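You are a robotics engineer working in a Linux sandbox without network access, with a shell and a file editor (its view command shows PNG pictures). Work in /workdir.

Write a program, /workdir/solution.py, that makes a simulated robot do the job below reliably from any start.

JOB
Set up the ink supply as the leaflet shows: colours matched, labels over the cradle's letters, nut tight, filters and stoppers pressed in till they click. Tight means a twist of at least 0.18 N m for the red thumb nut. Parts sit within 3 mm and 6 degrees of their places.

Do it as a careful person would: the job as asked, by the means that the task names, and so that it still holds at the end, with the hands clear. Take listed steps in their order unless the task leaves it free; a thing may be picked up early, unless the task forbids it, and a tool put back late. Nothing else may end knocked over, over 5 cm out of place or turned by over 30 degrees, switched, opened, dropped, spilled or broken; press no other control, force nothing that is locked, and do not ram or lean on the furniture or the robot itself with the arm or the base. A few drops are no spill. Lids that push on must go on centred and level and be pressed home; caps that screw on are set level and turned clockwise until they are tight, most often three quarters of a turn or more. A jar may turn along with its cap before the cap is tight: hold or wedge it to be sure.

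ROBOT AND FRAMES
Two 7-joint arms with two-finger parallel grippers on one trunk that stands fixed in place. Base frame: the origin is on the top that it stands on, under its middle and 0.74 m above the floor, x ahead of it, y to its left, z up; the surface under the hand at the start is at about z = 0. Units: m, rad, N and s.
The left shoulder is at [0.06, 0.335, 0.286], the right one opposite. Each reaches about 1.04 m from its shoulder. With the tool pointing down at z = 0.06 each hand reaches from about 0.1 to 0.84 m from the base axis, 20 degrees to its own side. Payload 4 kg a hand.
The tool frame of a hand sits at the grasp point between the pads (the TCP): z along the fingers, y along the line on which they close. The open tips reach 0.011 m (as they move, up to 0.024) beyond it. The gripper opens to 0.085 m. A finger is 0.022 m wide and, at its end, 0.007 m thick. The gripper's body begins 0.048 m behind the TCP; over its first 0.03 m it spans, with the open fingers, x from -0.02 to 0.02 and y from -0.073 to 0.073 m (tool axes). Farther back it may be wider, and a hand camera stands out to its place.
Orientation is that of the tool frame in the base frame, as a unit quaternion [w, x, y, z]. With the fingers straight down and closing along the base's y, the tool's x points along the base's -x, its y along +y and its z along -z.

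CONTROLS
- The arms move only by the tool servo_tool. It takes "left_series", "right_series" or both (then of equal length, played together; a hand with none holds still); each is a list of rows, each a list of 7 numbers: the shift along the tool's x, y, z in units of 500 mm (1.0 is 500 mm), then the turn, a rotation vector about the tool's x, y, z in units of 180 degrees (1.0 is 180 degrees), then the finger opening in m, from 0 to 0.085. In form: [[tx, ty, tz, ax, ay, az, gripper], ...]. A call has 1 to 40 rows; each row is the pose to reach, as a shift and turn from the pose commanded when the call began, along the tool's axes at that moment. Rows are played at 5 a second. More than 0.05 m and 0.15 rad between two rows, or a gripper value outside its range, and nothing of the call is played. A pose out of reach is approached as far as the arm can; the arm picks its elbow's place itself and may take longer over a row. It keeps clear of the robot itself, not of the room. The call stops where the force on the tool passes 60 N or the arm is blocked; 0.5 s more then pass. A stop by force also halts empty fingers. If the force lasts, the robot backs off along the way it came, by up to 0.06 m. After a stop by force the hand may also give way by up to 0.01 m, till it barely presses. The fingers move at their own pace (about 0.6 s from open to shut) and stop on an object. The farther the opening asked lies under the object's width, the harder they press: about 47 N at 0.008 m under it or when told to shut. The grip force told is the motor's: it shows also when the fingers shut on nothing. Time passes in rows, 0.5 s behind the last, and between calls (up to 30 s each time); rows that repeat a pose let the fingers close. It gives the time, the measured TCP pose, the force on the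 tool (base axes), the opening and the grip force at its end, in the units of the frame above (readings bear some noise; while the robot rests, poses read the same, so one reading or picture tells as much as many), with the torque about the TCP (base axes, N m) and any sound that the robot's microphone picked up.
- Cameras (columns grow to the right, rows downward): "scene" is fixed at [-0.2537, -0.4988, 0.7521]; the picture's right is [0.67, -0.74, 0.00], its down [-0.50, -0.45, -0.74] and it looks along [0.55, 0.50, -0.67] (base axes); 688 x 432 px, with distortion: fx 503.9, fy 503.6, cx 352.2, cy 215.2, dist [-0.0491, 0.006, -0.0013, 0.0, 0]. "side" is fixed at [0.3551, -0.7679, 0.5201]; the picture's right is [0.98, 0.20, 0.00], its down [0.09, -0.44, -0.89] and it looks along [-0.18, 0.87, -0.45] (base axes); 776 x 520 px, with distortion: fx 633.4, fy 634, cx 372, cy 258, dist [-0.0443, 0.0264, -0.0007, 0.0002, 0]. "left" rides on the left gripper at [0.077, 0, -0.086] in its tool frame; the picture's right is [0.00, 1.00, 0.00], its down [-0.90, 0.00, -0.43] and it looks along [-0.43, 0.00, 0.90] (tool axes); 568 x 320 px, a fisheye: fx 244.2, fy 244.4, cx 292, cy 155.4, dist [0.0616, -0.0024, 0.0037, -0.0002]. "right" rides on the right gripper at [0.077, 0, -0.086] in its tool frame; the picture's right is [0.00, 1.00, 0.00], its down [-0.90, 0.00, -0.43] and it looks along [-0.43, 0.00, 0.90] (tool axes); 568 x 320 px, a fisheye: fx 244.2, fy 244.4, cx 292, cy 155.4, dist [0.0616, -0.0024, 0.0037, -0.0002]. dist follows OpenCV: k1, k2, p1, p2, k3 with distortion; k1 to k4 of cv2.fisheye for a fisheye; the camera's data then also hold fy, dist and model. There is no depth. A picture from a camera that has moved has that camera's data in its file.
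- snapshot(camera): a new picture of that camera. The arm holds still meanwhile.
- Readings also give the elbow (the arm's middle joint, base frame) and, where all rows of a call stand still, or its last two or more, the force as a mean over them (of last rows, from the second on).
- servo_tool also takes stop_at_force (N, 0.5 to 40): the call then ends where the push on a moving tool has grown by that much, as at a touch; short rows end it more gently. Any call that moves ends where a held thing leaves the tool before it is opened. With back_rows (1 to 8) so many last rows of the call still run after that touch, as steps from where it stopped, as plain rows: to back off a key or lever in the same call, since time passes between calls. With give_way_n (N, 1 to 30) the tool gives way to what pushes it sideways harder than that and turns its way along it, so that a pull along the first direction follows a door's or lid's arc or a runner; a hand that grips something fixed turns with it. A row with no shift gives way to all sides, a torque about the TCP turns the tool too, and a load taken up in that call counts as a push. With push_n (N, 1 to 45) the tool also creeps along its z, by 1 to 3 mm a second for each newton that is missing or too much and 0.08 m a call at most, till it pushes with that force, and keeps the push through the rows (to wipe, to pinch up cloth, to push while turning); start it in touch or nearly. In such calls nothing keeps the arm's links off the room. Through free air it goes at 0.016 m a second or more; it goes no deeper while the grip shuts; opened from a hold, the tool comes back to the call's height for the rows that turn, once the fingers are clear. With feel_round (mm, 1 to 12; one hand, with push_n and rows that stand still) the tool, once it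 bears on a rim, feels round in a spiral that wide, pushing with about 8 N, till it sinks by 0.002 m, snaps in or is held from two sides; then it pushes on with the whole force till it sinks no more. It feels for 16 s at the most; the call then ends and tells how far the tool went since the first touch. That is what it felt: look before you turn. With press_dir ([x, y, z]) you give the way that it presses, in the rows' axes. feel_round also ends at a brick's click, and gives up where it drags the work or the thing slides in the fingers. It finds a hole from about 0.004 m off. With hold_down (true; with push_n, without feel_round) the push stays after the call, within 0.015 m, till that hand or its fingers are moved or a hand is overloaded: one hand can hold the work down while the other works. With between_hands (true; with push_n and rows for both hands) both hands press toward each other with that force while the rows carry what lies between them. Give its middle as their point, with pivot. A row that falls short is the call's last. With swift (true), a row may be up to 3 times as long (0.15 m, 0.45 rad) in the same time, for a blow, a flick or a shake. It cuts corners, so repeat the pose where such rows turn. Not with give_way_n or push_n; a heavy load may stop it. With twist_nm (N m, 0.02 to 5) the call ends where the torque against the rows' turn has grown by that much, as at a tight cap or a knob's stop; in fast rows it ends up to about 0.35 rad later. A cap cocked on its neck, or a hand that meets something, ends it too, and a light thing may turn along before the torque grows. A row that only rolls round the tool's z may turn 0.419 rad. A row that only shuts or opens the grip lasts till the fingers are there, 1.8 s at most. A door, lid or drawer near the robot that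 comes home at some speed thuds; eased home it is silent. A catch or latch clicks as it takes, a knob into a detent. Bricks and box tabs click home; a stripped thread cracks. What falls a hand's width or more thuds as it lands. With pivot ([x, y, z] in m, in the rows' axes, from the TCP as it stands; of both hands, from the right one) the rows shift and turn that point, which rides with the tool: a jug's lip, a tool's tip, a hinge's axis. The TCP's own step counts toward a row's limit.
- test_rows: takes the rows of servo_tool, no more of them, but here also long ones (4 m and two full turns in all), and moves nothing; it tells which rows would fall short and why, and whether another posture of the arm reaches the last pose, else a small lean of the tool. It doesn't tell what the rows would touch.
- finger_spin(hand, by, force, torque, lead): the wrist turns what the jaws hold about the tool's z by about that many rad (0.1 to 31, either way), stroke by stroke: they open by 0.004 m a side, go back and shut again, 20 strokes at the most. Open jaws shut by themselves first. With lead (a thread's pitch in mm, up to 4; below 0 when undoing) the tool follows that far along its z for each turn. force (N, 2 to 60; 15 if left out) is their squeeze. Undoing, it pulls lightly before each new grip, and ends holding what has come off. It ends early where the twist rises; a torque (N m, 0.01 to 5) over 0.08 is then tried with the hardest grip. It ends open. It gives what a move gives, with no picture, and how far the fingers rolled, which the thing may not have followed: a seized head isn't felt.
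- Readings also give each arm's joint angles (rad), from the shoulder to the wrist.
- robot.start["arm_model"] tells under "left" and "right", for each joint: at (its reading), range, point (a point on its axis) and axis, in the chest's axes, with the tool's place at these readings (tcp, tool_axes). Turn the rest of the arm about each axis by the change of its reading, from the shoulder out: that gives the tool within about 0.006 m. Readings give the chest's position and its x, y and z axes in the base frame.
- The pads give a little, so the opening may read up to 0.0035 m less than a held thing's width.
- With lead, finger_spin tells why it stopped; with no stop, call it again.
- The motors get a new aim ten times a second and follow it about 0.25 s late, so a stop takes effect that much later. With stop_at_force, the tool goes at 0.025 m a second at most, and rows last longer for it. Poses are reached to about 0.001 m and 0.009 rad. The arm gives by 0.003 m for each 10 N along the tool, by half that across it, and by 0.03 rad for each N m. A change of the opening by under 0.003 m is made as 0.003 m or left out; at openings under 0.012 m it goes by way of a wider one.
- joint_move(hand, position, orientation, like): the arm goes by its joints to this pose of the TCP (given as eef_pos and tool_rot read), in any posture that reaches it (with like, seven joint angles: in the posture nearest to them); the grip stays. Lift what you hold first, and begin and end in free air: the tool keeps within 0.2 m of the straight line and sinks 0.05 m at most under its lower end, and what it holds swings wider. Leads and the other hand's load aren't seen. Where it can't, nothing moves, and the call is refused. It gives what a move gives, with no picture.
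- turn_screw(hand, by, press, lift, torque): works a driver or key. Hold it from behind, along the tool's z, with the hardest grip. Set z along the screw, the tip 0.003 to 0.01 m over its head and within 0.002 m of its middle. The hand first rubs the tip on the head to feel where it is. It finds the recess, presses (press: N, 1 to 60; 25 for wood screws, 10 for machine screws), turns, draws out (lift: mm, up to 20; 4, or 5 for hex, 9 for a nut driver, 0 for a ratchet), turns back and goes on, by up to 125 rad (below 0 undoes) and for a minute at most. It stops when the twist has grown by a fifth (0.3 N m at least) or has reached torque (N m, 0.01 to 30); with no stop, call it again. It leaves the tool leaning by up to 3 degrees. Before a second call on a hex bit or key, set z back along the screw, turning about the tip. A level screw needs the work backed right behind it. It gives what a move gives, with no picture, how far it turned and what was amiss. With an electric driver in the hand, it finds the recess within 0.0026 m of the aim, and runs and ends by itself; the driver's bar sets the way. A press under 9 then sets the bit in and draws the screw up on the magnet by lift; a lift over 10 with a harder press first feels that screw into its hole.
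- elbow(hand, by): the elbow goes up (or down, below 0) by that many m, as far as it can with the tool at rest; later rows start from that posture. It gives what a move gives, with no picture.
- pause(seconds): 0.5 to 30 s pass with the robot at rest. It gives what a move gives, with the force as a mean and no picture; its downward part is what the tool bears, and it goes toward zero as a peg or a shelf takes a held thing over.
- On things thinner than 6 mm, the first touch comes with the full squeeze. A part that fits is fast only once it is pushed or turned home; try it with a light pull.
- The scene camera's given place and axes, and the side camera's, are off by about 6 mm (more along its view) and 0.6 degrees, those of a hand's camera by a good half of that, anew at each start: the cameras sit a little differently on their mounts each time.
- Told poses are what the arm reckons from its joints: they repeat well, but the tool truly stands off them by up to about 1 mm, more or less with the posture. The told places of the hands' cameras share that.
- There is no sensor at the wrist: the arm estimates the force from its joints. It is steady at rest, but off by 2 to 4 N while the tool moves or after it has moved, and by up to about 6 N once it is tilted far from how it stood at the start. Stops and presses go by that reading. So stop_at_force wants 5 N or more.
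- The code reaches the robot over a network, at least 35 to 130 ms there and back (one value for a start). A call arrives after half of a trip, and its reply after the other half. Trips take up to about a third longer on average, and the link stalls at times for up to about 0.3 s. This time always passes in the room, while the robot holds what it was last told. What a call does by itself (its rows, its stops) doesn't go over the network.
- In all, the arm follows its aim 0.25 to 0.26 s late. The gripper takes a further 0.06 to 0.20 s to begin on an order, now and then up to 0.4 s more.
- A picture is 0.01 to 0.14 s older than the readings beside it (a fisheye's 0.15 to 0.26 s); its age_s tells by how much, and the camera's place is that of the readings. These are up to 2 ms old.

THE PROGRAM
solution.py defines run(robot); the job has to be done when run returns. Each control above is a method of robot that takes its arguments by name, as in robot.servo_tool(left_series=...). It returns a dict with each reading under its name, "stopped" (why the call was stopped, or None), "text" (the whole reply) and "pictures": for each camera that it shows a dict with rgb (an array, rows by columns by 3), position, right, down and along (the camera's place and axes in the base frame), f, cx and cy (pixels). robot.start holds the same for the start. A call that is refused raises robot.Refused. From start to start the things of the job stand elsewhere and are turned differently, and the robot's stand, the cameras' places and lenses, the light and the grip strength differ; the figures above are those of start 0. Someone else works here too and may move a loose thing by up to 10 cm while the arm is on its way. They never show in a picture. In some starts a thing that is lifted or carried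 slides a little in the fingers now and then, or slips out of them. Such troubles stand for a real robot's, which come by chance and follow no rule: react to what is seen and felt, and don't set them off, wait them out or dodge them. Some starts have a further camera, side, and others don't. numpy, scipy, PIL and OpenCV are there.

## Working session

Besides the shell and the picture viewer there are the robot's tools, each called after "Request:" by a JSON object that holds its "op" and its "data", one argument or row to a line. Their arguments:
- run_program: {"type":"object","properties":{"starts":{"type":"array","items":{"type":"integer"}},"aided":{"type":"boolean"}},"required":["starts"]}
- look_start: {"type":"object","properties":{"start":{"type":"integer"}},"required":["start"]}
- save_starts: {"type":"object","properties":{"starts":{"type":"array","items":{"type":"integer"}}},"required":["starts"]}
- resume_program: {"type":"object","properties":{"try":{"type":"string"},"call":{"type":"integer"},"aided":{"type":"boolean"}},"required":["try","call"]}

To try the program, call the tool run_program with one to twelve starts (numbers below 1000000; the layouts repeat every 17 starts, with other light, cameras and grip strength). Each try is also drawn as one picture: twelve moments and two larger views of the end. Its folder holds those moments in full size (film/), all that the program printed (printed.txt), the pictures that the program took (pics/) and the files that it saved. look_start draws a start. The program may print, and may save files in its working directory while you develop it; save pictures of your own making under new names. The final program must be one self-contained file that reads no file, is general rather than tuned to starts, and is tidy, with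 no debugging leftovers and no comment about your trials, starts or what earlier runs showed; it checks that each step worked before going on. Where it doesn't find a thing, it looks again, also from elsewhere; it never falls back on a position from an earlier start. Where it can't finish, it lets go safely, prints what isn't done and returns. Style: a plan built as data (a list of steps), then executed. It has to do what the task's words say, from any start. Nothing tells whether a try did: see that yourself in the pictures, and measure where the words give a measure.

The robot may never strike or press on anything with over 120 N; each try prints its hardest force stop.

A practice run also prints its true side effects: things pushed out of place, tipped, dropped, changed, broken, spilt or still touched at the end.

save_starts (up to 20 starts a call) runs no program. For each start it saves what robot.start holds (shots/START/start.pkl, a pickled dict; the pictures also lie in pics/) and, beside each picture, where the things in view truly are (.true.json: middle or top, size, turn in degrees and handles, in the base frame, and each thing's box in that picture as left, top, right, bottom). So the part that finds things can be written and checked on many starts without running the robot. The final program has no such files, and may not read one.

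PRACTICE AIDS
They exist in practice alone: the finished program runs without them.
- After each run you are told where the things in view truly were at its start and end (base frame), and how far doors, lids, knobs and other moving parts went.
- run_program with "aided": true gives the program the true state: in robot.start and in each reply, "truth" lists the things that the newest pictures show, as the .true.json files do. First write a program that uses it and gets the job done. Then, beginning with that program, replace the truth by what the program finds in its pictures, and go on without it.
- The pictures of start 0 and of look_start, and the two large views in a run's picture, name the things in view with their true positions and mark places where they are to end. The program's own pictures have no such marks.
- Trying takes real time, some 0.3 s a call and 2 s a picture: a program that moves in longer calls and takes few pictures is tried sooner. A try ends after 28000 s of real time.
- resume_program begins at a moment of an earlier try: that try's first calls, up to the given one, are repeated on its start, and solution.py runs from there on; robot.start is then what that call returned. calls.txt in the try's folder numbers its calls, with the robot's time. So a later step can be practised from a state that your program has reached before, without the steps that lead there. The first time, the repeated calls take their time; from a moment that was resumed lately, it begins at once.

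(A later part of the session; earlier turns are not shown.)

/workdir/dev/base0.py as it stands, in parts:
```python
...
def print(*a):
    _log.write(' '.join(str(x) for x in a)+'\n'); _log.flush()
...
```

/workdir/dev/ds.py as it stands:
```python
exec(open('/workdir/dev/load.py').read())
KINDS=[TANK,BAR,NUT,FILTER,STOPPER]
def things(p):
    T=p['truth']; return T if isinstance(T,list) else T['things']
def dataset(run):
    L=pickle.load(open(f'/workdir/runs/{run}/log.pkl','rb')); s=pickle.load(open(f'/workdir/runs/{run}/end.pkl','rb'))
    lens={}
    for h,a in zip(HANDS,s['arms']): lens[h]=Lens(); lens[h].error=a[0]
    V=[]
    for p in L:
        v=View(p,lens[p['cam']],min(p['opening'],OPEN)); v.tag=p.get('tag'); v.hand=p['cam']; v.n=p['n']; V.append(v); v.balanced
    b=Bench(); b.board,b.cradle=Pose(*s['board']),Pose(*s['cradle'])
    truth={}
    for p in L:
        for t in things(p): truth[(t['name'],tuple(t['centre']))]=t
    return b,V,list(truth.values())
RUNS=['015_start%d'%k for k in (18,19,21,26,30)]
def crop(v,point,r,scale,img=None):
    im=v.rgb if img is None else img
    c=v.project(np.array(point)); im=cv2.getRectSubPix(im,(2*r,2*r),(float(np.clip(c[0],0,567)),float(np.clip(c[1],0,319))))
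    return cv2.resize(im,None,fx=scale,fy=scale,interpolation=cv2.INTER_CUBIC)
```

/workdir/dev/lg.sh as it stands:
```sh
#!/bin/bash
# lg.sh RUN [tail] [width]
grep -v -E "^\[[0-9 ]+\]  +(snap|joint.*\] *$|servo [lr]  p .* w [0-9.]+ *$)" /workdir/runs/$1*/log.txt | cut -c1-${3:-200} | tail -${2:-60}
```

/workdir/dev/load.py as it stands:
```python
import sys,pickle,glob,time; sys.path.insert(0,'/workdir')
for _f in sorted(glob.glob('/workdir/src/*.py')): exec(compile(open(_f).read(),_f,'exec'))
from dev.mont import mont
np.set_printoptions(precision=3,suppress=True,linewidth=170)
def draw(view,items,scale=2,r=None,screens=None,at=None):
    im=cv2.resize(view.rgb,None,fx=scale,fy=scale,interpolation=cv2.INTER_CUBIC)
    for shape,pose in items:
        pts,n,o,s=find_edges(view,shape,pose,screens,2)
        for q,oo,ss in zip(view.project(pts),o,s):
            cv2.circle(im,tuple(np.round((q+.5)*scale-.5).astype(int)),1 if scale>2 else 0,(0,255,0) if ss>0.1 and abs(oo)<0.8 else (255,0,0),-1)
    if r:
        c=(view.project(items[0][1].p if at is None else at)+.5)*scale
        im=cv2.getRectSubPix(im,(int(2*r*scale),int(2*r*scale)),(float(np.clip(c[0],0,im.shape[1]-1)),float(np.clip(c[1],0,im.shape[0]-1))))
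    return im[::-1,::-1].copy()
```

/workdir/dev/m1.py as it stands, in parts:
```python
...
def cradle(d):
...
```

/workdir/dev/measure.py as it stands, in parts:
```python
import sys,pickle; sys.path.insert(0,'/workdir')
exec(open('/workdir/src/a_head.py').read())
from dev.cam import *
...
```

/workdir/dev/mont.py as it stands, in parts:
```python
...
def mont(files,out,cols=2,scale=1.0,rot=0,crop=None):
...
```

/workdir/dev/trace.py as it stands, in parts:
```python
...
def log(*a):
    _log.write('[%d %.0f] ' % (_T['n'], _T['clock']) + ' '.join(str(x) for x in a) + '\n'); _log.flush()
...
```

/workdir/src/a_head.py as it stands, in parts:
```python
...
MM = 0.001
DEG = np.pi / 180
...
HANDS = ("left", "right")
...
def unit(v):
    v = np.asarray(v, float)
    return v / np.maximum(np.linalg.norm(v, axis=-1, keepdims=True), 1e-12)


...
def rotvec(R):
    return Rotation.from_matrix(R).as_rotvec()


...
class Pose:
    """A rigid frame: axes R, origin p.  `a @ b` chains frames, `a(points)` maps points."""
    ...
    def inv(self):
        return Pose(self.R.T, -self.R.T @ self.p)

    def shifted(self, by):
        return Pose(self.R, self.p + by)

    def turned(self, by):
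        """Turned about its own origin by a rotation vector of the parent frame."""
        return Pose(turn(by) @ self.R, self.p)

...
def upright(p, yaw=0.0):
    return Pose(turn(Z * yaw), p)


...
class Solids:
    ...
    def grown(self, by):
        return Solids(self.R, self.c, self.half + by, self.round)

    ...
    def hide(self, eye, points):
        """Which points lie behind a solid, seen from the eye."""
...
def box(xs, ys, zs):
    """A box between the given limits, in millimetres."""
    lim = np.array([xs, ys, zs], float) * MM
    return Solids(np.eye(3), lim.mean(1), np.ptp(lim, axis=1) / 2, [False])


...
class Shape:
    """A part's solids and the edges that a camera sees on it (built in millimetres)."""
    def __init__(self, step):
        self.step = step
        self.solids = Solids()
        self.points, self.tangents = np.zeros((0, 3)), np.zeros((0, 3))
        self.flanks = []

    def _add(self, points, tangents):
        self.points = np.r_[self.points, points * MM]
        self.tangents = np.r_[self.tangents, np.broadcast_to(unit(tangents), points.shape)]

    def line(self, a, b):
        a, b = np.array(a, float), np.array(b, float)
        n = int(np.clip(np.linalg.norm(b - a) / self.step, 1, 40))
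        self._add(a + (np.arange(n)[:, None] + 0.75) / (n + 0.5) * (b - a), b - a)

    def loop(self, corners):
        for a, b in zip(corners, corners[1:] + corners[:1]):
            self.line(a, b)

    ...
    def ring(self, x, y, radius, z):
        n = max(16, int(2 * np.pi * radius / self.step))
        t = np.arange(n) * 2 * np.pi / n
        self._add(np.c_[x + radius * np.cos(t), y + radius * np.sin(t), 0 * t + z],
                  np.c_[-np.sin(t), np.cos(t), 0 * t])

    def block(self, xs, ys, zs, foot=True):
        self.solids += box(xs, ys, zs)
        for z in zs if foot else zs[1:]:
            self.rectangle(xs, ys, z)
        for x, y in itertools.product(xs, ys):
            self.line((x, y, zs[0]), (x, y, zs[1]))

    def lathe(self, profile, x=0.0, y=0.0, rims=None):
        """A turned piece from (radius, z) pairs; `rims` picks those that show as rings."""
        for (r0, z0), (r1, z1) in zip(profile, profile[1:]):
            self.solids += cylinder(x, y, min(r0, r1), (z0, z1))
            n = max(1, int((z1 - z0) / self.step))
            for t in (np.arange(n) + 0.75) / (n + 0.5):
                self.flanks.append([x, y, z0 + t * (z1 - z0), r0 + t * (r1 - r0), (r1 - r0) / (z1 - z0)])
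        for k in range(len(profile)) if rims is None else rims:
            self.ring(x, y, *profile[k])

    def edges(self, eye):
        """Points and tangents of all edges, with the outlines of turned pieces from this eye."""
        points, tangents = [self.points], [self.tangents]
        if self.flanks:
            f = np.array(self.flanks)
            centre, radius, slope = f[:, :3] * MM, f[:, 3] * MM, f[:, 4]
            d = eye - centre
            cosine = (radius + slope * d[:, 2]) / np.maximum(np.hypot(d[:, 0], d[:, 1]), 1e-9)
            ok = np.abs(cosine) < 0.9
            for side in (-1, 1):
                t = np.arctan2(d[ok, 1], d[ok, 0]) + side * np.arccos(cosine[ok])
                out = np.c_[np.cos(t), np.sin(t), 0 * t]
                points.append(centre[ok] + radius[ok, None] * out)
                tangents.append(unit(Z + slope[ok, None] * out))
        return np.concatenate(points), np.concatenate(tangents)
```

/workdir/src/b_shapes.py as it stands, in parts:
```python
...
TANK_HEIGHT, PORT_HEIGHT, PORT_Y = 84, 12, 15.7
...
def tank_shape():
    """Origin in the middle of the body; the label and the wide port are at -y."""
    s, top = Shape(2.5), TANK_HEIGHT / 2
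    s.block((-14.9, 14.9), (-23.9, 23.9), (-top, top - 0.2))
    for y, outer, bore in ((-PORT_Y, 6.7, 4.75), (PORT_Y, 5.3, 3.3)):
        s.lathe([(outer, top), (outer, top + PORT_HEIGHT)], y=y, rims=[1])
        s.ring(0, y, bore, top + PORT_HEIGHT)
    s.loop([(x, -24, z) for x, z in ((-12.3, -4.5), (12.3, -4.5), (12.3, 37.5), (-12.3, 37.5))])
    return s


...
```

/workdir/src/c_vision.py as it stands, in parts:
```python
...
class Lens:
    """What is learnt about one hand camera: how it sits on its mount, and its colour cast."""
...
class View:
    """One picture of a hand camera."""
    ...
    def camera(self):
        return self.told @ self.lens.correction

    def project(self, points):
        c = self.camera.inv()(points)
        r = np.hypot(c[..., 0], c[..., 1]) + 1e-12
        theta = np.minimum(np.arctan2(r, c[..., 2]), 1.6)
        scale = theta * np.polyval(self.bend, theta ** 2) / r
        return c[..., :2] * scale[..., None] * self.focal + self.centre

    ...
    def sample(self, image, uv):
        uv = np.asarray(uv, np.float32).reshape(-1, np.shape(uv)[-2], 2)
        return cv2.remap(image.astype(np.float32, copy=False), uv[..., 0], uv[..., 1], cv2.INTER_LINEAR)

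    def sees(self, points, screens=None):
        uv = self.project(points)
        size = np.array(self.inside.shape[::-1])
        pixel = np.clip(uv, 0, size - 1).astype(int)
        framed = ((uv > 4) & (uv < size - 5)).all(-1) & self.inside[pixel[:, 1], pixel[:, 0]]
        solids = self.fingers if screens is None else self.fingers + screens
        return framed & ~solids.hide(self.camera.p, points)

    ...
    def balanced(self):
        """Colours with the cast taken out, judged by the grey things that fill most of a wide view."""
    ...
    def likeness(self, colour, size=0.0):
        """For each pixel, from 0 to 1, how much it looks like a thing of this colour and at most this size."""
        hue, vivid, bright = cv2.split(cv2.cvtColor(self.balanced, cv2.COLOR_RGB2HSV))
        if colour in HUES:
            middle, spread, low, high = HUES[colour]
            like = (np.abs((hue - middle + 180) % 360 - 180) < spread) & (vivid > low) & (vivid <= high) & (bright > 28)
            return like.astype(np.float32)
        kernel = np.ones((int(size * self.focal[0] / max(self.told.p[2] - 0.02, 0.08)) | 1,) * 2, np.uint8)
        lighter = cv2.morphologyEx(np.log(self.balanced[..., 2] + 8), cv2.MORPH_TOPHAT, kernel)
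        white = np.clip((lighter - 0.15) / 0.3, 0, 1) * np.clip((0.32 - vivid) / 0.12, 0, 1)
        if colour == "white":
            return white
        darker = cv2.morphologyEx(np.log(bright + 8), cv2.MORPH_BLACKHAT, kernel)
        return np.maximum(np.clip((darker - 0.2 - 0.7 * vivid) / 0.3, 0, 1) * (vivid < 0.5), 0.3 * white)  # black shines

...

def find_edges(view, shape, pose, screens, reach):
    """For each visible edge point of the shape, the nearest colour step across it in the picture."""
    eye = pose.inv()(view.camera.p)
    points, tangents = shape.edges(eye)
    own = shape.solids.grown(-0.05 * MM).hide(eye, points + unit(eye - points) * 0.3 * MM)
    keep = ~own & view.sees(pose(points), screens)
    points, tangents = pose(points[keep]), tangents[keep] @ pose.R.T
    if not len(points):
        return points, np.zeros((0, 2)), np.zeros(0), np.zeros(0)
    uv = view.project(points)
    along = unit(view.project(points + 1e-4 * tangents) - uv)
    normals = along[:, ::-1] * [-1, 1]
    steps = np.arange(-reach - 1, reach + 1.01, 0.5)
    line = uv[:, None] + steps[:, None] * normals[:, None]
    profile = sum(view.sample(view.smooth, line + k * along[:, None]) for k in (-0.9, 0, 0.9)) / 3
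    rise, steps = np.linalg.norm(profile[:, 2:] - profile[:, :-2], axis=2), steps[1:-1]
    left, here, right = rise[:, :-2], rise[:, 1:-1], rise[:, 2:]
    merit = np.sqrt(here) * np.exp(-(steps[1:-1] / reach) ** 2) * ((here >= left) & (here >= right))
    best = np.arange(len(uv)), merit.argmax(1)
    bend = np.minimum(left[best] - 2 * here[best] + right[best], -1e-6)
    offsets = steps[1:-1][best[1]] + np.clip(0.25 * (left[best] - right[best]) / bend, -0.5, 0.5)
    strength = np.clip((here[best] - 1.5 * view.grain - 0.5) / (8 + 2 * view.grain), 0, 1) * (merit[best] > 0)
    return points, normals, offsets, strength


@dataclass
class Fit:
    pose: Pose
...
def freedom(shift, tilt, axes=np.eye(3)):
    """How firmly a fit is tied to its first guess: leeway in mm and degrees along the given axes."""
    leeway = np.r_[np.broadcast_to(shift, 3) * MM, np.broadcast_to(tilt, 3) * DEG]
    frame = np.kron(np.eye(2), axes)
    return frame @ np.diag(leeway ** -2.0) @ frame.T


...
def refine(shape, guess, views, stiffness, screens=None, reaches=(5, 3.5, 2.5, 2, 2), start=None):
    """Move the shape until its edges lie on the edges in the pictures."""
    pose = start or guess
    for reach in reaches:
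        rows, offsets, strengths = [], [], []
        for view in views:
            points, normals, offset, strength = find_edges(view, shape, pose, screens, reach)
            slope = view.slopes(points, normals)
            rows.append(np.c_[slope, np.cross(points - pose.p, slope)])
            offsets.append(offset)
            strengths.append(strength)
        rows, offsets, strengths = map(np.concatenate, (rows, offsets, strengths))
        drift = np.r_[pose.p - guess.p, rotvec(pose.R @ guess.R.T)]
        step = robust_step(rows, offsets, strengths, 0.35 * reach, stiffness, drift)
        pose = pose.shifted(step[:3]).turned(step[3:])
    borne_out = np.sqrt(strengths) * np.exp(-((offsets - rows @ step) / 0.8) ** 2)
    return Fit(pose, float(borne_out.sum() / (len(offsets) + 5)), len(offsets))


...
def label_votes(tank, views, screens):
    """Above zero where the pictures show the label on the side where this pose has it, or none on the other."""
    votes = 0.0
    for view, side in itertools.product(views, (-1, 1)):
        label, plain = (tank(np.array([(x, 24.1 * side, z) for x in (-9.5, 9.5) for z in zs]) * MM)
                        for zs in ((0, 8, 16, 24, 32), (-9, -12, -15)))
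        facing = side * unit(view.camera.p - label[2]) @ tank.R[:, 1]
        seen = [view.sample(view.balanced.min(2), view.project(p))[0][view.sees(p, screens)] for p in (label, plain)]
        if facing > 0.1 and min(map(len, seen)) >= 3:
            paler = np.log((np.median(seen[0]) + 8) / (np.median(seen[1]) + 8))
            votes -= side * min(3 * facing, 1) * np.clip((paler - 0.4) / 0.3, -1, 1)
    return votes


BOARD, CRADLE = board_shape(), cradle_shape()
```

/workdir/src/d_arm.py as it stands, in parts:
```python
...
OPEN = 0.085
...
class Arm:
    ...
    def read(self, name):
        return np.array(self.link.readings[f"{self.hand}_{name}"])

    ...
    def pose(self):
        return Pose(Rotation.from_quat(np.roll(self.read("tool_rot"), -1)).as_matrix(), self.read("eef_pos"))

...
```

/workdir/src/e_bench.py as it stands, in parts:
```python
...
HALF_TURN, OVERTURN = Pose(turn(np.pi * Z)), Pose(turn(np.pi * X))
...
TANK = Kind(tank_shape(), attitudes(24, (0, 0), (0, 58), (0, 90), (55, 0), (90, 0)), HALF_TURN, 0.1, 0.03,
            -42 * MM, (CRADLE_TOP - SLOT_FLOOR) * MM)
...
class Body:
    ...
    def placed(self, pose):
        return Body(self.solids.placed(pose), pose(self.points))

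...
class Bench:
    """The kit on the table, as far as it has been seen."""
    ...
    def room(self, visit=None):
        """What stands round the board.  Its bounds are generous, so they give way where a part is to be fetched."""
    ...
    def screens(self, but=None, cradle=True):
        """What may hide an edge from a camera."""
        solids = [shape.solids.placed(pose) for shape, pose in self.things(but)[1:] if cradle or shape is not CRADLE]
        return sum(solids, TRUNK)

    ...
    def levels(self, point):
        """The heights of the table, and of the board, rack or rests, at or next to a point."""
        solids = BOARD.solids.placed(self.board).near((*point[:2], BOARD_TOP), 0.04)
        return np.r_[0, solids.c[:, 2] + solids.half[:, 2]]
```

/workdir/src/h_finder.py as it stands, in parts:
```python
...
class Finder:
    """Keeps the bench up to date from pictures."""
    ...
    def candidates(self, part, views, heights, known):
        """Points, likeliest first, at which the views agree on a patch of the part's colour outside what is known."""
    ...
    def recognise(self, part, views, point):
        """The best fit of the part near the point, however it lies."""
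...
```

```bash
cd /workdir && cat > dev/rv.py <<'E'
exec(open('/workdir/dev/load.py').read())
def state(path):
    s=pickle.load(open(path,'rb')); u=lambda x:None if x is None else Pose(*x)
    b=Bench(); b.board,b.cradle=u(s['board']),u(s['cradle'])
    for p,(P,f) in zip(b.parts,s['parts']): p.pose,p.fitted=u(P),f
    lens={}
    for h,a in zip(HANDS,s['arms']): lens[h]=Lens(); lens[h].error,lens[h].gains=a[0],a[1]
    return b,lens,s
def views(run,lens):
    V={}
    for p in pickle.load(open(f'/workdir/runs/{run}/log.pkl','rb')):
        v=View(p,lens[p['cam']],min(p['opening'],OPEN)); v.hand=p['cam']; v.n=p['n']; T=p['truth']; v.truth=T if isinstance(T,list) or T is None else T['things']; V[p['n']]=v
    return V
def true(v,name): return [t for t in v.truth if name in t['name']]
def save(im,name): cv2.imwrite('/workdir/tmp/'+name+'.png',im[...,::-1])
E
cat > dev/t19.py <<'E'
exec(open('/workdir/dev/rv.py').read())
b,lens,s=state('runs/016_start20/s_survey.pkl'); V=views('016_start20',lens); v=V[241]
print(lens['right'].error*1000, b.cradle.p, b.cradle.yaw/DEG)
t=true(v,'black ink')[0]; print(t,true(v,'cradle'),v.tool.p)
g=upright(np.array(t['centre'])-[0,0,.006],t['yaw']*DEG)
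f=refine(TANK.shape,g,[v],freedom(3,3)); print(f.pose.p-g.p,f.support)
c=refine(CRADLE,b.cradle,[v],freedom((2,2,.7),(.15,.15,1)),TANK.shape.solids.placed(f.pose))
save(draw(v,[(TANK.shape,f.pose),(CRADLE,c.pose)],6,r=85,at=f.pose.p),'a')
E
python3 dev/t19.py; head -40 runs/016_start20/log.txt | grep -v -E "snap|joint|servo" ; dev/lg.sh 016_start20 500 | head -20
```

```text
[ 0.477 -0.584 -2.582 -4.562  0.951  4.033] [ 0.45  -0.116  0.009] 80.15402825625158
{'name': 'black ink tank', 'centre': [0.462, -0.043, 0.107], 'size': [0.03, 0.048, 0.096], 'yaw': 80.0, 'tilt': 1, 'foot_top_z': [0.059, 0.155]} [{'name': 'ink tank cradle', 'centre': [0.449, -0.117, 0.068], 'size': [0.21, 0.09, 0.117], 'yaw': 80.0, 'tilt': 0, 'foot_top_z': [0.009, 0.126]}] [ 0.463 -0.044  0.134]
[ 0.    -0.001 -0.002] 0.5387890293391288
[41 130] lens right 4 [ 0.48 -0.58 -2.58] [-0.26  0.05  0.23] cradle [ 449.68 -115.92    9.  ] z[0. 0. 1.] yaw 80.1
[59 173] lens left 4 [ 0.82 -1.08 -4.71] [-0.24 -0.07  0.32] cradle [ 449.37 -116.1     9.  ] z[0. 0. 1.] yaw 80.4
[66 188] letters: cradle [ 449.37 -116.1     9.  ] z[0. 0. 1.] yaw 80.4 [([0.449, -0.117, 0.068], 80.0)]
[143 440] search 301s: [('black tan', None), ('cyan tank', [402, 156, 52]), ('yellow ta', [449, 43, 52]), ('magenta t', [310, 72, 51]), ('clamp bar', [475, -359, 23]), ('thumb nut', [355, -173, 17]), 
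[143 440] DUMPED survey call 143
[163 518] search 64s: [('black tan', [313, 5, 42]), ('cyan tank', [402, 156, 52]), ('yellow ta', [449, 43, 52]), ('magenta t', [310, 72, 51]), ('clamp bar', [475, -359, 23]), ('thumb nut', [355, -173,
[167 536] located black tank [312.02   3.34  46.4 ] z[ 0.01 -0.03  1.  ] yaw 79.9 ERR [ 2.1 -1.8 -4.6] tilt 0/2
[167 536] plan 0s black tank right cost 0.2 final 1 lean 0 w 0.048 goal [462.2  -44.86  63.  ] z[0. 0. 1.] yaw 80.4
[171 544] confirm black tank 0.58 n 217 moved [-2.13  0.93  1.48] [-0.84 -0.62  0.87] ERR [-0.1 -0.8 -3.1] tilt 0/1
[173 547]    servo r {'stop_at_force': 7} p [310.1   3.3  83.2] F [-1. -0.  1.] w 60.1   
[177 552] in_hand 0.57 n 196 moved [-0.71  0.11 -1.25] [-0.69 -0.82 -0.07] ERR [ 0.6 -1.  -1. ] tilt 2/1
[177 552] base_in moved [-1.53  0.09 -0.09] [ 0.01 -0.01 -0.52] load rel [ -0.96  -0.93 118.3 ] mm [-0.61  0.92  0.23] deg
[179 554] in_hand 0.57 n 196 moved [-0.28 -0.18  0.1 ] [ 0.25 -0.24  0.23] ERR [-0.5 -1.5 -1.5] tilt 1/1
[179 554] base_in moved [-1.56  0.15 -0.08] [ 0.03  0.02 -0.27] load rel [ -0.57  -0.27 117.06] mm [ 0.4   0.52 -0.24] deg
[181 556] in_hand 0.57 n 196 moved [ 0.16  0.09 -0.06] [-0.12  0.15 -0.13] ERR [ 0.3 -0.6 -1.4] tilt 0/0
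[181 556] base_in moved [-1.   -0.21  0.23] [ 0.02 -0.02 -0.15] load rel [  0.35   0.51 116.61] mm [-0.2  -0.25 -0.24] deg
[183 557] in_hand 0.57 n 196 moved [ 0.02  0.03 -0.01] [ 0.01  0.01 -0.06] ERR [-0.1 -1.6 -1.7] tilt 0/0
[183 557] base_in moved [-1.15 -0.32 -0.13] [-0.01  0.   -0.14] load rel [ -0.03  -0.36 117.92] mm [-0.3  -0.22  0.29] deg
[184 562]    servo r {'stop_at_force': 7} p [461.9 -45.1 132.4] F [ 2. -1.  1.] w 48.0   
[185 562] in_hand 0.57 n 196 moved [-0.19 -0.16  0.27] [0.16 0.07 0.25] ERR [-0.5 -1.7 -1.7] tilt 1/0
```

View /workdir/tmp/a.png

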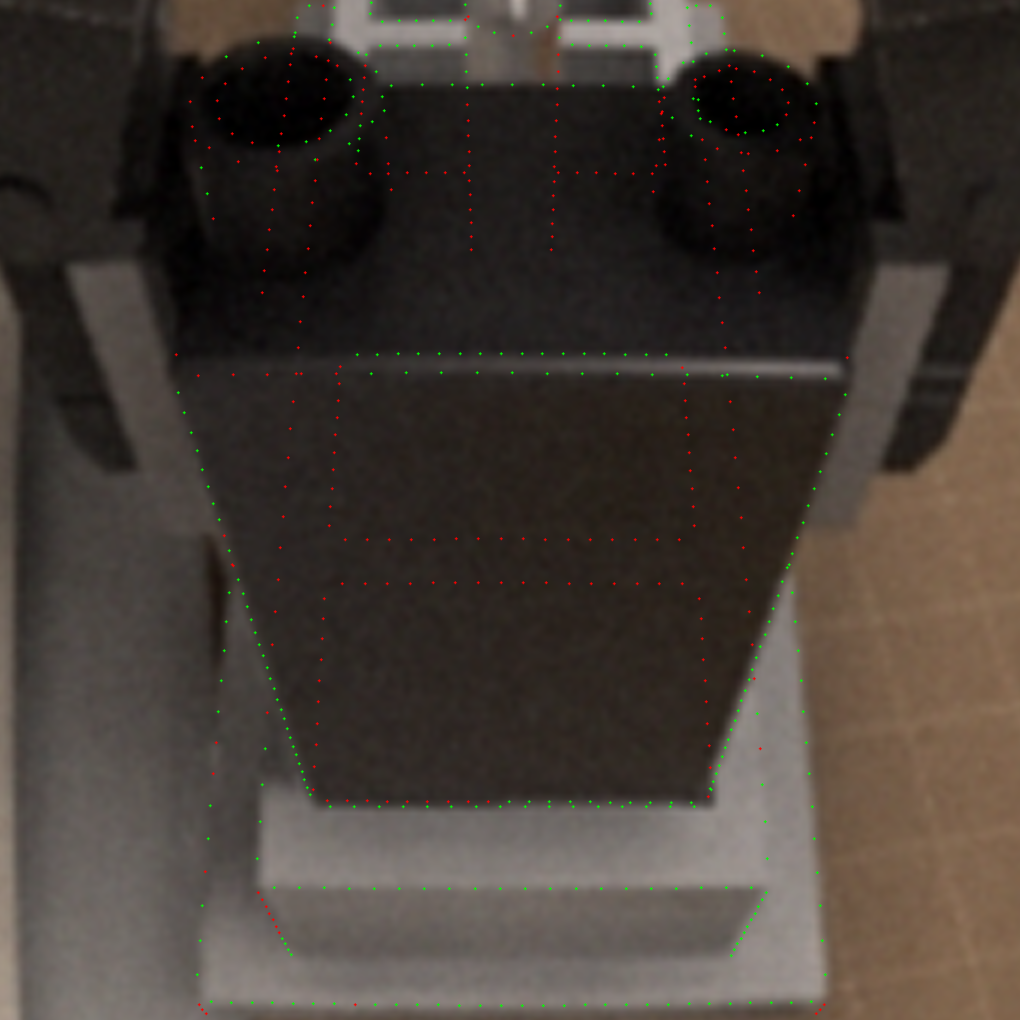

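```bash
cd /workdir && python3 - <<'E'
s=open('src/a_head.py').read()
s=s.replace('''        self.points, self.tangents = np.zeros((0, 3)), np.zeros((0, 3))
        self.flanks = []

    def _add(self, points, tangents):
        self.points = np.r_[self.points, points * MM]
        self.tangents = np.r_[self.tangents, np.broadcast_to(unit(tangents), points.shape)]

    def line(self, a, b):
        a, b = np.array(a, float), np.array(b, float)
        n = int(np.clip(np.linalg.norm(b - a) / self.step, 1, 40))
        self._add(a + (np.arange(n)[:, None] + 0.75) / (n + 0.5) * (b - a), b - a)
''','''        self.points, self.tangents, self.bulges = np.zeros((3, 0, 3))
        self.flanks = []

    def _add(self, points, tangents, bulge=0.0):
        """A rounded edge is given by the middle of its rounding, and the `bulge` from there to its crest."""
        self.points = np.r_[self.points, points * MM]
        self.tangents = np.r_[self.tangents, np.broadcast_to(unit(tangents), points.shape)]
        self.bulges = np.r_[self.bulges, np.broadcast_to(bulge * MM, points.shape)]

    def line(self, a, b, bulge=0.0):
        a, b = np.array(a, float), np.array(b, float)
        n = int(np.clip(np.linalg.norm(b - a) / self.step, 1, 40))
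        self._add(a + (np.arange(n)[:, None] + 0.75) / (n + 0.5) * (b - a), b - a, bulge)
''')
a=s.index('    def block(self'); b=s.index('    def lathe(self')
s=s[:a]+'''    def block(self, xs, ys, zs, foot=True, rounding=0.0):
        self.solids += box(xs, ys, zs)
        middle, half = np.mean([xs, ys, zs], 1), np.ptp([xs, ys, zs], axis=1) / 2 - rounding
        for way in np.array(list(itertools.product((-1, 0, 1), repeat=3))):
            if np.abs(way).sum() == 2 and (foot or way[2] >= 0):
                self.line(middle + half * (way - (way == 0)), middle + half * (way + (way == 0)), rounding * unit(way))

'''+s[b:]
s=s.replace('''        points, tangents = [self.points], [self.tangents]
''','''        across = unit(np.cross(eye - self.points, self.tangents))
        radius, share = np.linalg.norm(self.bulges, axis=1, keepdims=True), (across * self.bulges).sum(1, keepdims=True)
        outline = np.abs(share) > 0.7 * radius
        points, tangents = [self.points + np.where(outline, np.sign(share) * radius * across, self.bulges)], [self.tangents]
''')
open('src/a_head.py','w').write(s)
E
sed -i 's/points + unit(eye - points) \* 0.3 \* MM/points + unit(eye - points) * 0.3 * MM/' src/c_vision.py
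cat > dev/t20.py <<'E'
exec(open('/workdir/dev/rv.py').read())
def tank(r,g=0,inner=True,port=(6.7,4.75,5.3,3.3),ph=12):
    s, top = Shape(2.5), 42
    s.block((-15+g, 15-g), (-24+g, 24-g), (-top+g, top-g),rounding=r)
    h=s.solids.half; s.solids=s.solids.grown(-0.45*r*MM)
    for y, outer, bore in ((-PORT_Y, port[0],port[1]), (PORT_Y, port[2],port[3])):
        s.lathe([(outer, top), (outer, top + ph)], y=y, rims=[1])
        s.ring(0, y, bore, top + ph)
    s.loop([(x, -24, z) for x, z in ((-12.3, -4.5), (12.3, -4.5), (12.3, 37.5), (-12.3, 37.5))])
    return s
D=[]
for run in ('016_start20','016_start26','016_start17'):
    b,lens,s=state(f'runs/{run}/s_survey.pkl'); V=views(run,lens)
    for n,v in V.items():
        for t in true(v,'ink tank'):
            if 'cradle' in t['name'] or t['tilt']>2: continue
            g=upright(np.array(t['centre'])-[0,0,.006],t['yaw']*DEG); d=np.linalg.norm(g.p-v.camera.p)
            if d<0.21 and v.sees(g.p[None]+[0,0,.043])[0] and (n<190 or run[-2:]!='20'): D.append((run[-2:],n,v,t,g,d,b))
print(len(D))
S=[TANK.shape,tank(0.0),tank(.7),tank(1.2),tank(1.8)]
for run,n,v,t,g,d,b in D:
    out=''
    for sh in S:
        f=max((refine(sh,g@tw,[v],freedom(5,(.5,.5,3)),reaches=(6,4,3,2,2,2)) for tw in (Pose(),HALF_TURN)),key=lambda f:f.support)
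        out+='  %5.1f (%.2f)'%((f.pose.p[2]-g.p[2])*1000,f.support)
    c=refine(CRADLE,b.cradle,[v],freedom(5,(.1,.1,2)),TANK.shape.solids.placed(g))
    print(run,n,v.hand[0],t['name'][:5],'d %.0f z %.0f'%(d*1000,g.p[2]*1000),out,'cradle %.1f (%.2f %d)'%(c.pose.p[2]*1000-9,c.support,c.count))
E
python3 dev/t20.py
```

```text
45
20 165 r black d 199 z 51    -2.1 (0.63)   -2.7 (0.61)   -1.8 (0.64)   -1.2 (0.65)   -0.3 (0.66) cradle 0.5 (0.83 398)
20 167 r magen d 184 z 51    -2.0 (0.70)   -2.6 (0.68)   -1.4 (0.71)   -0.7 (0.72)    0.2 (0.72) cradle 0.3 (0.81 186)
20 167 r black d 199 z 51    -2.8 (0.48)   -3.8 (0.47)   -2.2 (0.49)   -1.2 (0.50)   -0.2 (0.51) cradle 0.3 (0.81 186)
20 171 r magen d 162 z 51     0.1 (0.78)   -0.3 (0.79)    0.2 (0.75)    0.4 (0.74)   -1.9 (0.61) cradle 0.9 (0.83 221)
20 171 r yello d 205 z 51    -0.5 (0.77)   -0.8 (0.75)   -0.3 (0.78)    0.2 (0.80)    0.7 (0.79) cradle 0.9 (0.83 221)
20 171 r black d 178 z 51    -2.8 (0.68)   -3.5 (0.67)   -2.3 (0.70)   -1.5 (0.69)   -0.6 (0.70) cradle 0.9 (0.83 221)
20 177 r black d 144 z 183     0.5 (0.53)   -1.4 (0.57)    0.7 (0.54)    1.0 (0.52)    1.8 (0.51) cradle 0.2 (0.77 176)
20 179 r black d 144 z 182    -1.5 (0.57)   -1.9 (0.57)   -1.2 (0.57)   -0.8 (0.55)    0.5 (0.51) cradle -0.1 (0.68 173)
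20 181 r black d 144 z 182    -1.4 (0.57)   -1.8 (0.57)   -1.1 (0.56)   -0.8 (0.55)    0.2 (0.51) cradle 0.7 (0.80 156)
20 183 r black d 143 z 183    -1.7 (0.57)   -2.1 (0.58)   -1.5 (0.57)   -1.2 (0.55)   -0.1 (0.52) cradle -0.3 (0.80 156)
20 185 r yello d 174 z 51    -1.0 (0.74)   -1.4 (0.72)   -0.9 (0.77)   -0.5 (0.80)   -0.1 (0.81) cradle 0.3 (0.41 448)
20 185 r black d 144 z 100    -1.7 (0.57)   -2.2 (0.57)   -1.5 (0.57)   -1.3 (0.56)   -0.8 (0.53) cradle 0.3 (0.70 228)
20 189 r black d 144 z 182    -1.2 (0.55)   -1.6 (0.57)   -1.0 (0.55)   -0.7 (0.53)    0.3 (0.51) cradle 0.3 (0.78 156)
26 64 l yello d 194 z 51    -0.2 (0.86)   -0.7 (0.86)   -0.0 (0.87)    0.4 (0.86)    1.2 (0.84) cradle 1.0 (0.84 299)
26 66 l black d 206 z 51    -0.6 (0.69)   -1.2 (0.69)   -0.5 (0.69)   -0.1 (0.68)    0.2 (0.67) cradle 1.0 (0.83 150)
26 68 l magen d 173 z 51    -0.5 (0.69)   -1.1 (0.69)   -0.4 (0.71)   -0.1 (0.72)    0.3 (0.72) cradle 0.4 (0.86 181)
26 68 l yello d 197 z 51    -0.7 (0.76)   -1.3 (0.74)   -0.4 (0.77)    0.1 (0.77)    0.6 (0.76) cradle 0.4 (0.86 181)
26 68 l black d 184 z 51    -1.8 (0.60)   -2.4 (0.60)   -1.5 (0.62)   -0.7 (0.62)    0.3 (0.59) cradle 0.4 (0.86 181)
26 76 l black d 145 z 181    -0.8 (0.62)   -1.4 (0.61)   -0.7 (0.63)   -0.3 (0.62)    0.2 (0.57) cradle -0.4 (0.81 286)
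26 78 l black d 145 z 182    -1.8 (0.63)   -2.3 (0.62)   -1.6 (0.63)   -1.3 (0.61)   -0.0 (0.55) cradle -0.4 (0.77 317)
26 80 l black d 145 z 99    -1.2 (0.50)   -1.7 (0.50)   -1.1 (0.50)   -0.8 (0.50)   -0.3 (0.52) cradle 0.3 (0.79 229)
26 82 l black d 145 z 101    -1.3 (0.54)   -1.7 (0.53)   -1.1 (0.54)   -0.6 (0.52)    0.5 (0.47) cradle 0.1 (0.79 258)
26 84 l black d 145 z 100    -1.0 (0.46)   -1.7 (0.45)   -0.8 (0.46)   -0.3 (0.45)    0.3 (0.45) cradle 0.5 (0.77 257)
26 86 l black d 145 z 100    -1.5 (0.49)   -1.8 (0.50)   -1.0 (0.47)   -0.3 (0.46)    0.6 (0.48) cradle 0.3 (0.80 229)
26 91 l black d 181 z 63    -0.8 (0.51)   -1.4 (0.52)   -0.8 (0.53)   -0.5 (0.51)    0.2 (0.49) cradle 0.1 (0.81 264)
26 95 l yello d 181 z 51    -0.4 (0.82)   -1.0 (0.81)   -0.3 (0.83)    0.3 (0.82)    1.1 (0.80) cradle 0.0 (0.00 0)
26 97 l cyan  d 208 z 51    -0.8 (0.79)   -1.5 (0.78)   -0.5 (0.80)    0.3 (0.79)    1.1 (0.78) cradle 0.0 (0.00 0)
26 99 l cyan  d 186 z 51    -0.3 (0.75)   -0.8 (0.72)   -0.3 (0.75)   -0.0 (0.76)    0.2 (0.77) cradle 0.0 (0.00 0)
26 99 l yello d 169 z 51     1.5 (0.81)    0.6 (0.82)    1.1 (0.82)    1.5 (0.81)    1.9 (0.76) cradle 0.0 (0.00 0)
26 129 r yello d 180 z 51     0.3 (0.82)    0.0 (0.83)    0.3 (0.83)    3.9 (0.69)    4.3 (0.68) cradle -0.4 (0.54 168)
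26 129 r black d 185 z 63    -3.2 (0.51)   -3.7 (0.52)   -3.3 (0.51)   -3.2 (0.51)   -3.0 (0.49) cradle -0.6 (0.72 120)
26 131 r yello d 181 z 51     0.0 (0.79)   -0.4 (0.77)    0.2 (0.76)    0.5 (0.74)    0.9 (0.70) cradle 0.6 (0.62 184)
26 134 r yello d 176 z 51    -0.3 (0.84)   -0.9 (0.82)   -0.3 (0.83)    0.3 (0.80)    1.2 (0.74) cradle 0.5 (0.62 181)
26 136 r black d 180 z 63    -2.8 (0.57)   -3.0 (0.55)   -2.5 (0.56)   -2.1 (0.56)   -1.7 (0.54) cradle -1.1 (0.68 115)
26 139 r black d 181 z 63    -2.6 (0.58)   -2.6 (0.56)   -2.3 (0.57)   -1.9 (0.58)   -1.4 (0.57) cradle -1.3 (0.66 115)
26 141 r yello d 177 z 51    -0.0 (0.85)   -0.5 (0.83)    0.0 (0.86)    0.6 (0.84)    1.5 (0.78) cradle 0.6 (0.60 181)
17 70 r black d 207 z 51    -0.8 (0.65)   -1.3 (0.63)   -0.6 (0.65)   -0.3 (0.65)    0.1 (0.63) cradle -0.5 (0.79 480)
17 72 r cyan  d 186 z 51    -2.2 (0.81)   -2.9 (0.81)   -2.3 (0.82)   -1.8 (0.81)   -1.2 (0.80) cradle -0.6 (0.84 306)
17 72 r black d 206 z 51    -3.8 (0.62)   -4.7 (0.61)   -3.3 (0.63)   -2.3 (0.63)   -1.0 (0.62) cradle -0.6 (0.84 306)
17 76 r cyan  d 169 z 51    -0.5 (0.84)   -0.9 (0.83)   -0.3 (0.86)    0.1 (0.84)    0.6 (0.77) cradle 0.4 (0.91 136)
17 76 r magen d 168 z 51    -0.5 (0.80)   -0.9 (0.79)   -0.4 (0.80)   -0.2 (0.78)    0.1 (0.78) cradle 0.4 (0.91 136)
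17 76 r black d 181 z 51    -2.8 (0.72)   -3.5 (0.70)   -2.4 (0.73)   -1.8 (0.75)   -0.8 (0.73) cradle 0.4 (0.91 136)
17 131 r magen d 166 z 51     0.1 (0.56)    0.1 (0.56)    0.6 (0.55)    1.2 (0.57)    1.4 (0.57) cradle 0.5 (0.74 401)
17 165 r magen d 187 z 51    -1.6 (0.67)   -1.7 (0.65)   -1.4 (0.68)   -0.8 (0.68)   -0.1 (0.67) cradle -0.6 (0.85 483)
17 168 r magen d 187 z 51    -1.7 (0.67)   -2.2 (0.64)   -1.5 (0.68)   -0.9 (0.67)   -0.1 (0.67) cradle -0.5 (0.84 484)
```

```bash
cd /workdir && cat > dev/t21.py <<'E'
src=open('/workdir/dev/t20.py').read()
exec(src[:src.index("S=[TANK")])
import inspect
fe=open('src/c_vision.py').read(); fe=fe[fe.index('def find_edges'):fe.index('@dataclass\nclass Fit')]
for gam in (1,1.6,2.2):
  for _,_,v,*_ in D: v.lin=cv2.GaussianBlur((v.rgb.astype(np.float32)+3)**gam,(0,0),0.7)
  exec(fe.replace('view.smooth','view.lin').replace("    rise, steps =","    profile = profile/(gam*profile.mean((1,2),keepdims=True)**(1-1/gam))\n    rise, steps ="))
  for r in (0.6,1.0,1.4):
    sh=tank(r); R={'black':[],'other':[],'cr':[]}; S={'black':[],'other':[],'cr':[]}
    for run,n,v,t,g,d,b in D:
        f=max((refine(sh,g@tw,[v],freedom(5,(.5,.5,3)),reaches=(6,4,3,2,2,2)) for tw in (Pose(),HALF_TURN)),key=lambda f:f.support)
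        k='black' if 'black' in t['name'] else 'other'; R[k].append((f.pose.p[2]-g.p[2])*1000); S[k].append(f.support)
        if r==1:
          c=refine(CRADLE,b.cradle,[v],freedom(5,(.1,.1,2)),TANK.shape.solids.placed(g))
          if c.count>100: R['cr'].append(c.pose.p[2]*1000-9); S['cr'].append(c.support)
    print(gam,r,*['%s %.2f±%.2f (%.3f)'%(k,np.median(R[k]),np.std(R[k]),np.mean(S[k])) for k in R if R[k]])
E
python3 dev/t21.py
```

```text
45
1 0.6 black -1.46±0.92 (0.579) other -0.40±0.76 (0.772)
1 1.0 black -0.96±0.85 (0.576) other -0.04±1.11 (0.766) cr 0.31±0.55 (0.774)
1 1.4 black -0.74±0.87 (0.568) other 0.35±1.07 (0.761)
1.6 0.6 black -1.18±0.80 (0.566) other -0.59±0.89 (0.761)
1.6 1.0 black -0.79±0.79 (0.558) other -0.05±1.14 (0.758) cr 0.18±0.72 (0.774)
1.6 1.4 black -0.36±0.87 (0.550) other 0.26±1.07 (0.752)
2.2 0.6 black -1.03±0.84 (0.549) other -0.75±1.07 (0.739)
2.2 1.0 black -0.60±0.94 (0.542) other -0.27±0.96 (0.743) cr -0.02±0.98 (0.762)
2.2 1.4 black -0.04±0.98 (0.534) other 0.10±0.87 (0.742)
```

```bash
cd /workdir && python3 - <<'E'
s=open('src/b_shapes.py').read()
s=s.replace("s.block((-14.9, 14.9), (-23.9, 23.9), (-top, top - 0.2))","s.block((-15, 15), (-24, 24), (-top, top), rounding=1.1)")
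open('src/b_shapes.py','w').write(s)
s=open('src/c_vision.py').read()
s=s.replace("own = shape.solids.grown(-0.05 * MM).hide(eye, points + unit(eye - points) * 0.3 * MM)","own = shape.core.hide(eye, points + unit(eye - points) * 0.3 * MM)")
s=s.replace('''    """Move the shape until its edges lie on the edges in the pictures."""
    pose = start or guess
''','''    """Move the shape until its edges lie on the edges in the pictures, which may make it seem a little large or small."""
    pose, stiffness = start or guess, block_diag(stiffness, (0.06 * MM) ** -2)
''')
s=s.replace("rows.append(np.c_[slope, np.cross(points - pose.p, slope)])\n            offsets","rows.append(np.c_[slope, np.cross(points - pose.p, slope), (unit(points - pose.p) * slope).sum(1)])\n            offsets")
s=s.replace("drift = np.r_[pose.p - guess.p, rotvec(pose.R @ guess.R.T)]","drift = np.r_[pose.p - guess.p, rotvec(pose.R @ guess.R.T), 0]")
s=s.replace("pose = pose.shifted(step[:3]).turned(step[3:])\n    borne","pose = pose.shifted(step[:3]).turned(step[3:6])\n    borne")
open('src/c_vision.py','w').write(s)
s=open('src/a_head.py').read()
s=s.replace('''        self.flanks = []

''','''        self.flanks, self.rounding = [], 0.0

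    @cached_property
    def core(self):
        """The solids, shrunk so that all edges lie outside them."""
        return self.solids.grown(-(0.05 + 0.3 * self.rounding) * MM)

''',1)
s=s.replace('''        self.solids += box(xs, ys, zs)
        middle''','''        self.solids, self.rounding = self.solids + box(xs, ys, zs), max(self.rounding, rounding)
        middle''')
open('src/a_head.py','w').write(s)
E
cat > dev/t22.py <<'E'
exec(open('/workdir/dev/rv.py').read())
import cProfile,pstats
run=sys.argv[1]
b,lens,s=state(f'runs/{run}/s_survey.pkl'); V=views(run,lens); V=[v for n,v in V.items() if n<=int(sys.argv[2])][2:]
for p in b.parts: p.pose=None
F=Finder(None,b); part=b.parts[0]
known = b.screens(part).grown(3 * MM) + b.room().grown(-0.01)
def go():
  for pt in F.candidates(part,V,(0.025,0.055,0.085),known)[:6]:
    f=F.recognise(part,V,pt); print(pt*1000,'%.2f'%f.support,f.pose.p*1000,f.pose.R[:,2])
cProfile.run('go()','/tmp/prof'); pstats.Stats('/tmp/prof').sort_stats('cumtime').print_stats(14)
tp=np.array([.31,.005,.05])
from dev.ds import crop
mont([np.hstack([crop(v,tp,45,2),crop(v,tp,45,2,np.dstack([(v.likeness('black',.1)*255).astype(np.uint8)]*3))]) for v in V if v.sees(tp[None])[0]],'tmp/a.png',3,1)
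E
python3 dev/t22.py 016_start20 66 | cut -c1-150
```

```text
[311.447  -2.908  25.   ] 0.19 [309.878   4.729  41.931] [0.001 0.    1.   ]
[ 362.447 -356.908   25.   ] 0.10 [ 372.473 -385.68    42.272] [ 0.038 -0.825  0.563]
[404.447 120.092  25.   ] 0.06 [431.483 142.738  50.99 ] [ 0. -0.  1.]
[ 461.447 -293.908   25.   ] 0.05 [ 489.54  -280.971   23.995] [ 0.646  0.763 -0.   ]
[446.447 165.092  55.   ] 0.13 [450.59  191.551  60.874] [-0.232 -0.81   0.539]
[467.447   9.092  25.   ] 0.11 [477.308 -18.455   7.895] [ 0.244 -0.948 -0.203]
Tue Dec 29 19:56:19 2026    /tmp/prof

         2700105 function calls (2699979 primitive calls) in 10.254 seconds

   Ordered by: cumulative time
   List reduced from 320 to 14 due to restriction <14>

   ncalls  tottime  percall  cumtime  percall filename:lineno(function)
        1    0.000    0.000   10.256   10.256 {built-in method builtins.exec}
        1    0.000    0.000   10.256   10.256 <string>:1(<module>)
        1    0.001    0.001   10.256   10.256 /workdir/dev/t22.py:8(go)
        6    0.001    0.000    9.811    1.635 /workdir/src/h_finder.py:185(recognise)
  346/274    0.000    0.000    5.426    0.020 {built-in method builtins.max}
    70391    4.711    0.000    4.711    0.000 {method 'reduce' of 'numpy.ufunc' objects}
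       12    0.000    0.000    4.688    0.391 /workdir/src/h_finder.py:198(<lambda>)
       12    0.000    0.000    4.688    0.391 /workdir/src/h_finder.py:200(label_votes)
       12    0.008    0.001    4.687    0.391 /workdir/src/c_vision.py:319(label_votes)
     5089    0.003    0.000    4.485    0.001 {method 'min' of 'numpy.ndarray' objects}
       66    0.001    0.000    2.711    0.041 /workdir/src/h_finder.py:156(scored)
        6    0.112    0.019    2.356    0.393 /workdir/src/c_vision.py:231(silhouettes)
       66    0.025    0.000    2.302    0.035 /workdir/src/c_vision.py:179(refine)
```

View /workdir/tmp/a.png

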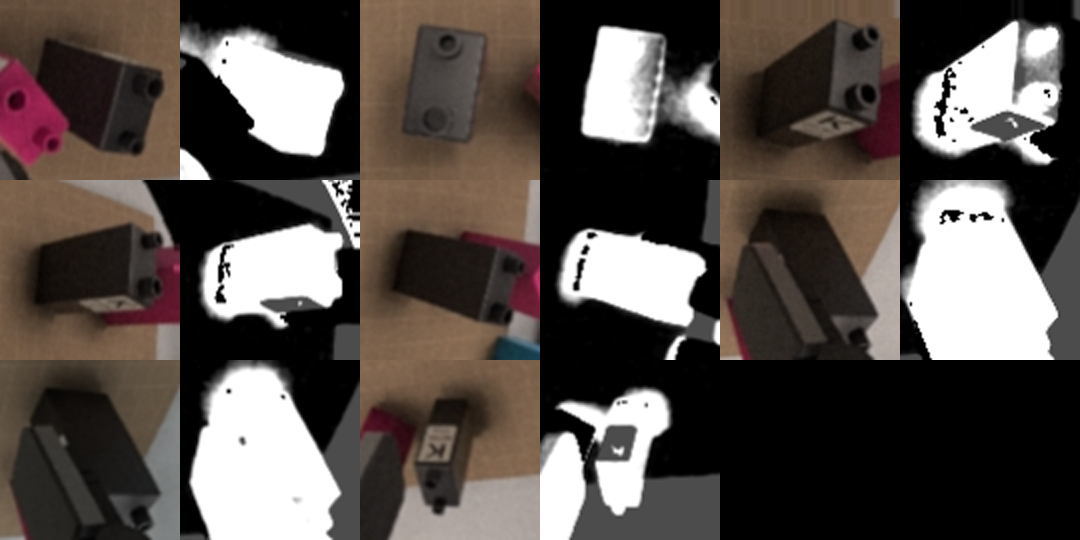

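```bash
cd /workdir && python3 - <<'E'
s=open('src/e_bench.py').read()
s=s.replace('''        return np.r_[0, solids.c[:, 2] + solids.half[:, 2]]''','''        well_on_board = (np.abs(self.board.inv()(point)) < BOARD.solids.half[0] - 0.025)[:2].all()
        return np.r_[[] if well_on_board else 0, solids.c[:, 2] + solids.half[:, 2]]''')
open('src/e_bench.py','w').write(s)
s=open('src/c_vision.py').read()
s=s.replace('''        return np.maximum(np.clip((darker - 0.2 - 0.7 * vivid) / 0.3, 0, 1) * (vivid < 0.5), 0.3 * white)  # black shines''','''        black = np.clip((darker - 0.2 - 0.7 * vivid) / 0.3, 0, 1) * np.clip((0.47 - vivid) / 0.12, 0, 1)
        return np.maximum(black, 0.3 * white)       # black shines''')
s=s.replace('''        seen = [view.sample(view.balanced.min(2), view.project(p))[0][view.sees(p, screens)] for p in (label, plain)]
        if facing > 0.1 and min(map(len, seen)) >= 3:''','''        seen = [view.sample(view.balanced, view.project(p))[0].min(1)[view.sees(p, screens)] for p in (label, plain)]
        if facing > 0.1 and min(map(len, seen)) >= 3:''')
open('src/c_vision.py','w').write(s)
E
python3 dev/t22.py 016_start20 66 | cut -c1-150; cat dev/t13.py
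```

```text
[308.447   0.092  55.   ] 0.34 [310.442   6.596  51.607] [-0.002 -0.     1.   ]
[ 365.447 -353.908   25.   ] 0.10 [ 372.649 -383.882   32.88 ] [ 0.017 -1.     0.   ]
[404.447 120.092  25.   ] 0.06 [431.483 142.738  50.99 ] [ 0. -0.  1.]
[446.447 165.092  55.   ] 0.13 [450.59  191.551  60.874] [-0.232 -0.81   0.539]
[ 461.447 -293.908   25.   ] 0.05 [ 488.453 -287.759   23.884] [ 0.91   0.414 -0.   ]
[ 500.447 -197.908   25.   ] 0.09 [ 503.006 -221.911   47.123] [-0.125 -0.861  0.493]
Tue Dec 29 19:56:43 2026    /tmp/prof

         2757212 function calls (2757078 primitive calls) in 7.404 seconds

   Ordered by: cumulative time
   List reduced from 320 to 14 due to restriction <14>

   ncalls  tottime  percall  cumtime  percall filename:lineno(function)
        1    0.000    0.000    7.406    7.406 {built-in method builtins.exec}
        1    0.000    0.000    7.406    7.406 <string>:1(<module>)
        1    0.001    0.001    7.406    7.406 /workdir/dev/t22.py:8(go)
        6    0.001    0.000    6.822    1.137 /workdir/src/h_finder.py:185(recognise)
       68    0.001    0.000    3.600    0.053 /workdir/src/h_finder.py:156(scored)
       68    0.035    0.001    3.064    0.045 /workdir/src/c_vision.py:180(refine)
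        6    0.133    0.022    2.917    0.486 /workdir/src/c_vision.py:232(silhouettes)
     3600    2.304    0.001    2.304    0.001 {matchTemplate}
     1700    0.270    0.000    2.285    0.001 /workdir/src/c_vision.py:131(find_edges)
    23524    0.494    0.000    1.336    0.000 /workdir/src/c_vision.py:42(project)
  354/274    0.000    0.000    1.313    0.005 {built-in method builtins.max}
       18    0.000    0.000    1.080    0.060 /workdir/src/h_finder.py:197(<genexpr>)
       12    0.000    0.000    1.080    0.090 /workdir/src/h_finder.py:178(polished)
     2564    0.055    0.000    0.893    0.000 /workdir/src/c_vision.py:72(sees)


exec(open('/workdir/dev/ds.py').read())
COL=("cyan","magenta","yellow","black")
def kit():
    return [Part(c+' ink tank',TANK,c) for c in COL]+[Part('clamp bar',BAR,'white'),Part('red thumb nut',NUT,'red')]+[Part('air filter',FILTER,'white') for _ in range(4)]+[Part(c+' stopper',STOPPER,c) for c in COL]
def middle(part):
    P=shape_body(part.kind.shape).points; return part.pose((P.max(0)+P.min(0))/2)
def err(part,T):
    c=middle(part); t=min((t for t in T if t['name']==part.name),key=lambda t:np.linalg.norm(c-t['centre']))
    s='err %s tilt %.0f/%.0f'%(((c-t['centre'])*1000).round(1),angle(part.pose.R[:,2],Z)/DEG,t['tilt'])
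    if not part.kind.round: s+=' yaw %.1f/%.0f'%(part.pose.yaw/DEG,t['yaw'])
    return s
if __name__=='__main__':
  for run in [RUNS[int(a)] for a in sys.argv[1:]]:
    b,V,T=dataset(run); b.parts=kit(); fd=Finder(None,b); S=[v for v in V if v.tag in('sweep','lens')]; print('==',run,len(S))
    for part in b.parts:
        t=time.time(); C=fd.candidates(part,S); t1=time.time()-t
        fits=[fd.recognise(part,S,c) for c in C[:3]]
        if not fits: print(part.name,'NONE'); continue
        part.pose=max(fits,key=lambda f:f.support).pose
        if part.kind in (TANK,BAR,NUT) or 'black' in part.name: print('%-17s'%part.name,len(C),np.array([f.support for f in fits]).round(2),err(part,T),'%.1f %.1f'%(t1,time.time()-t))
```

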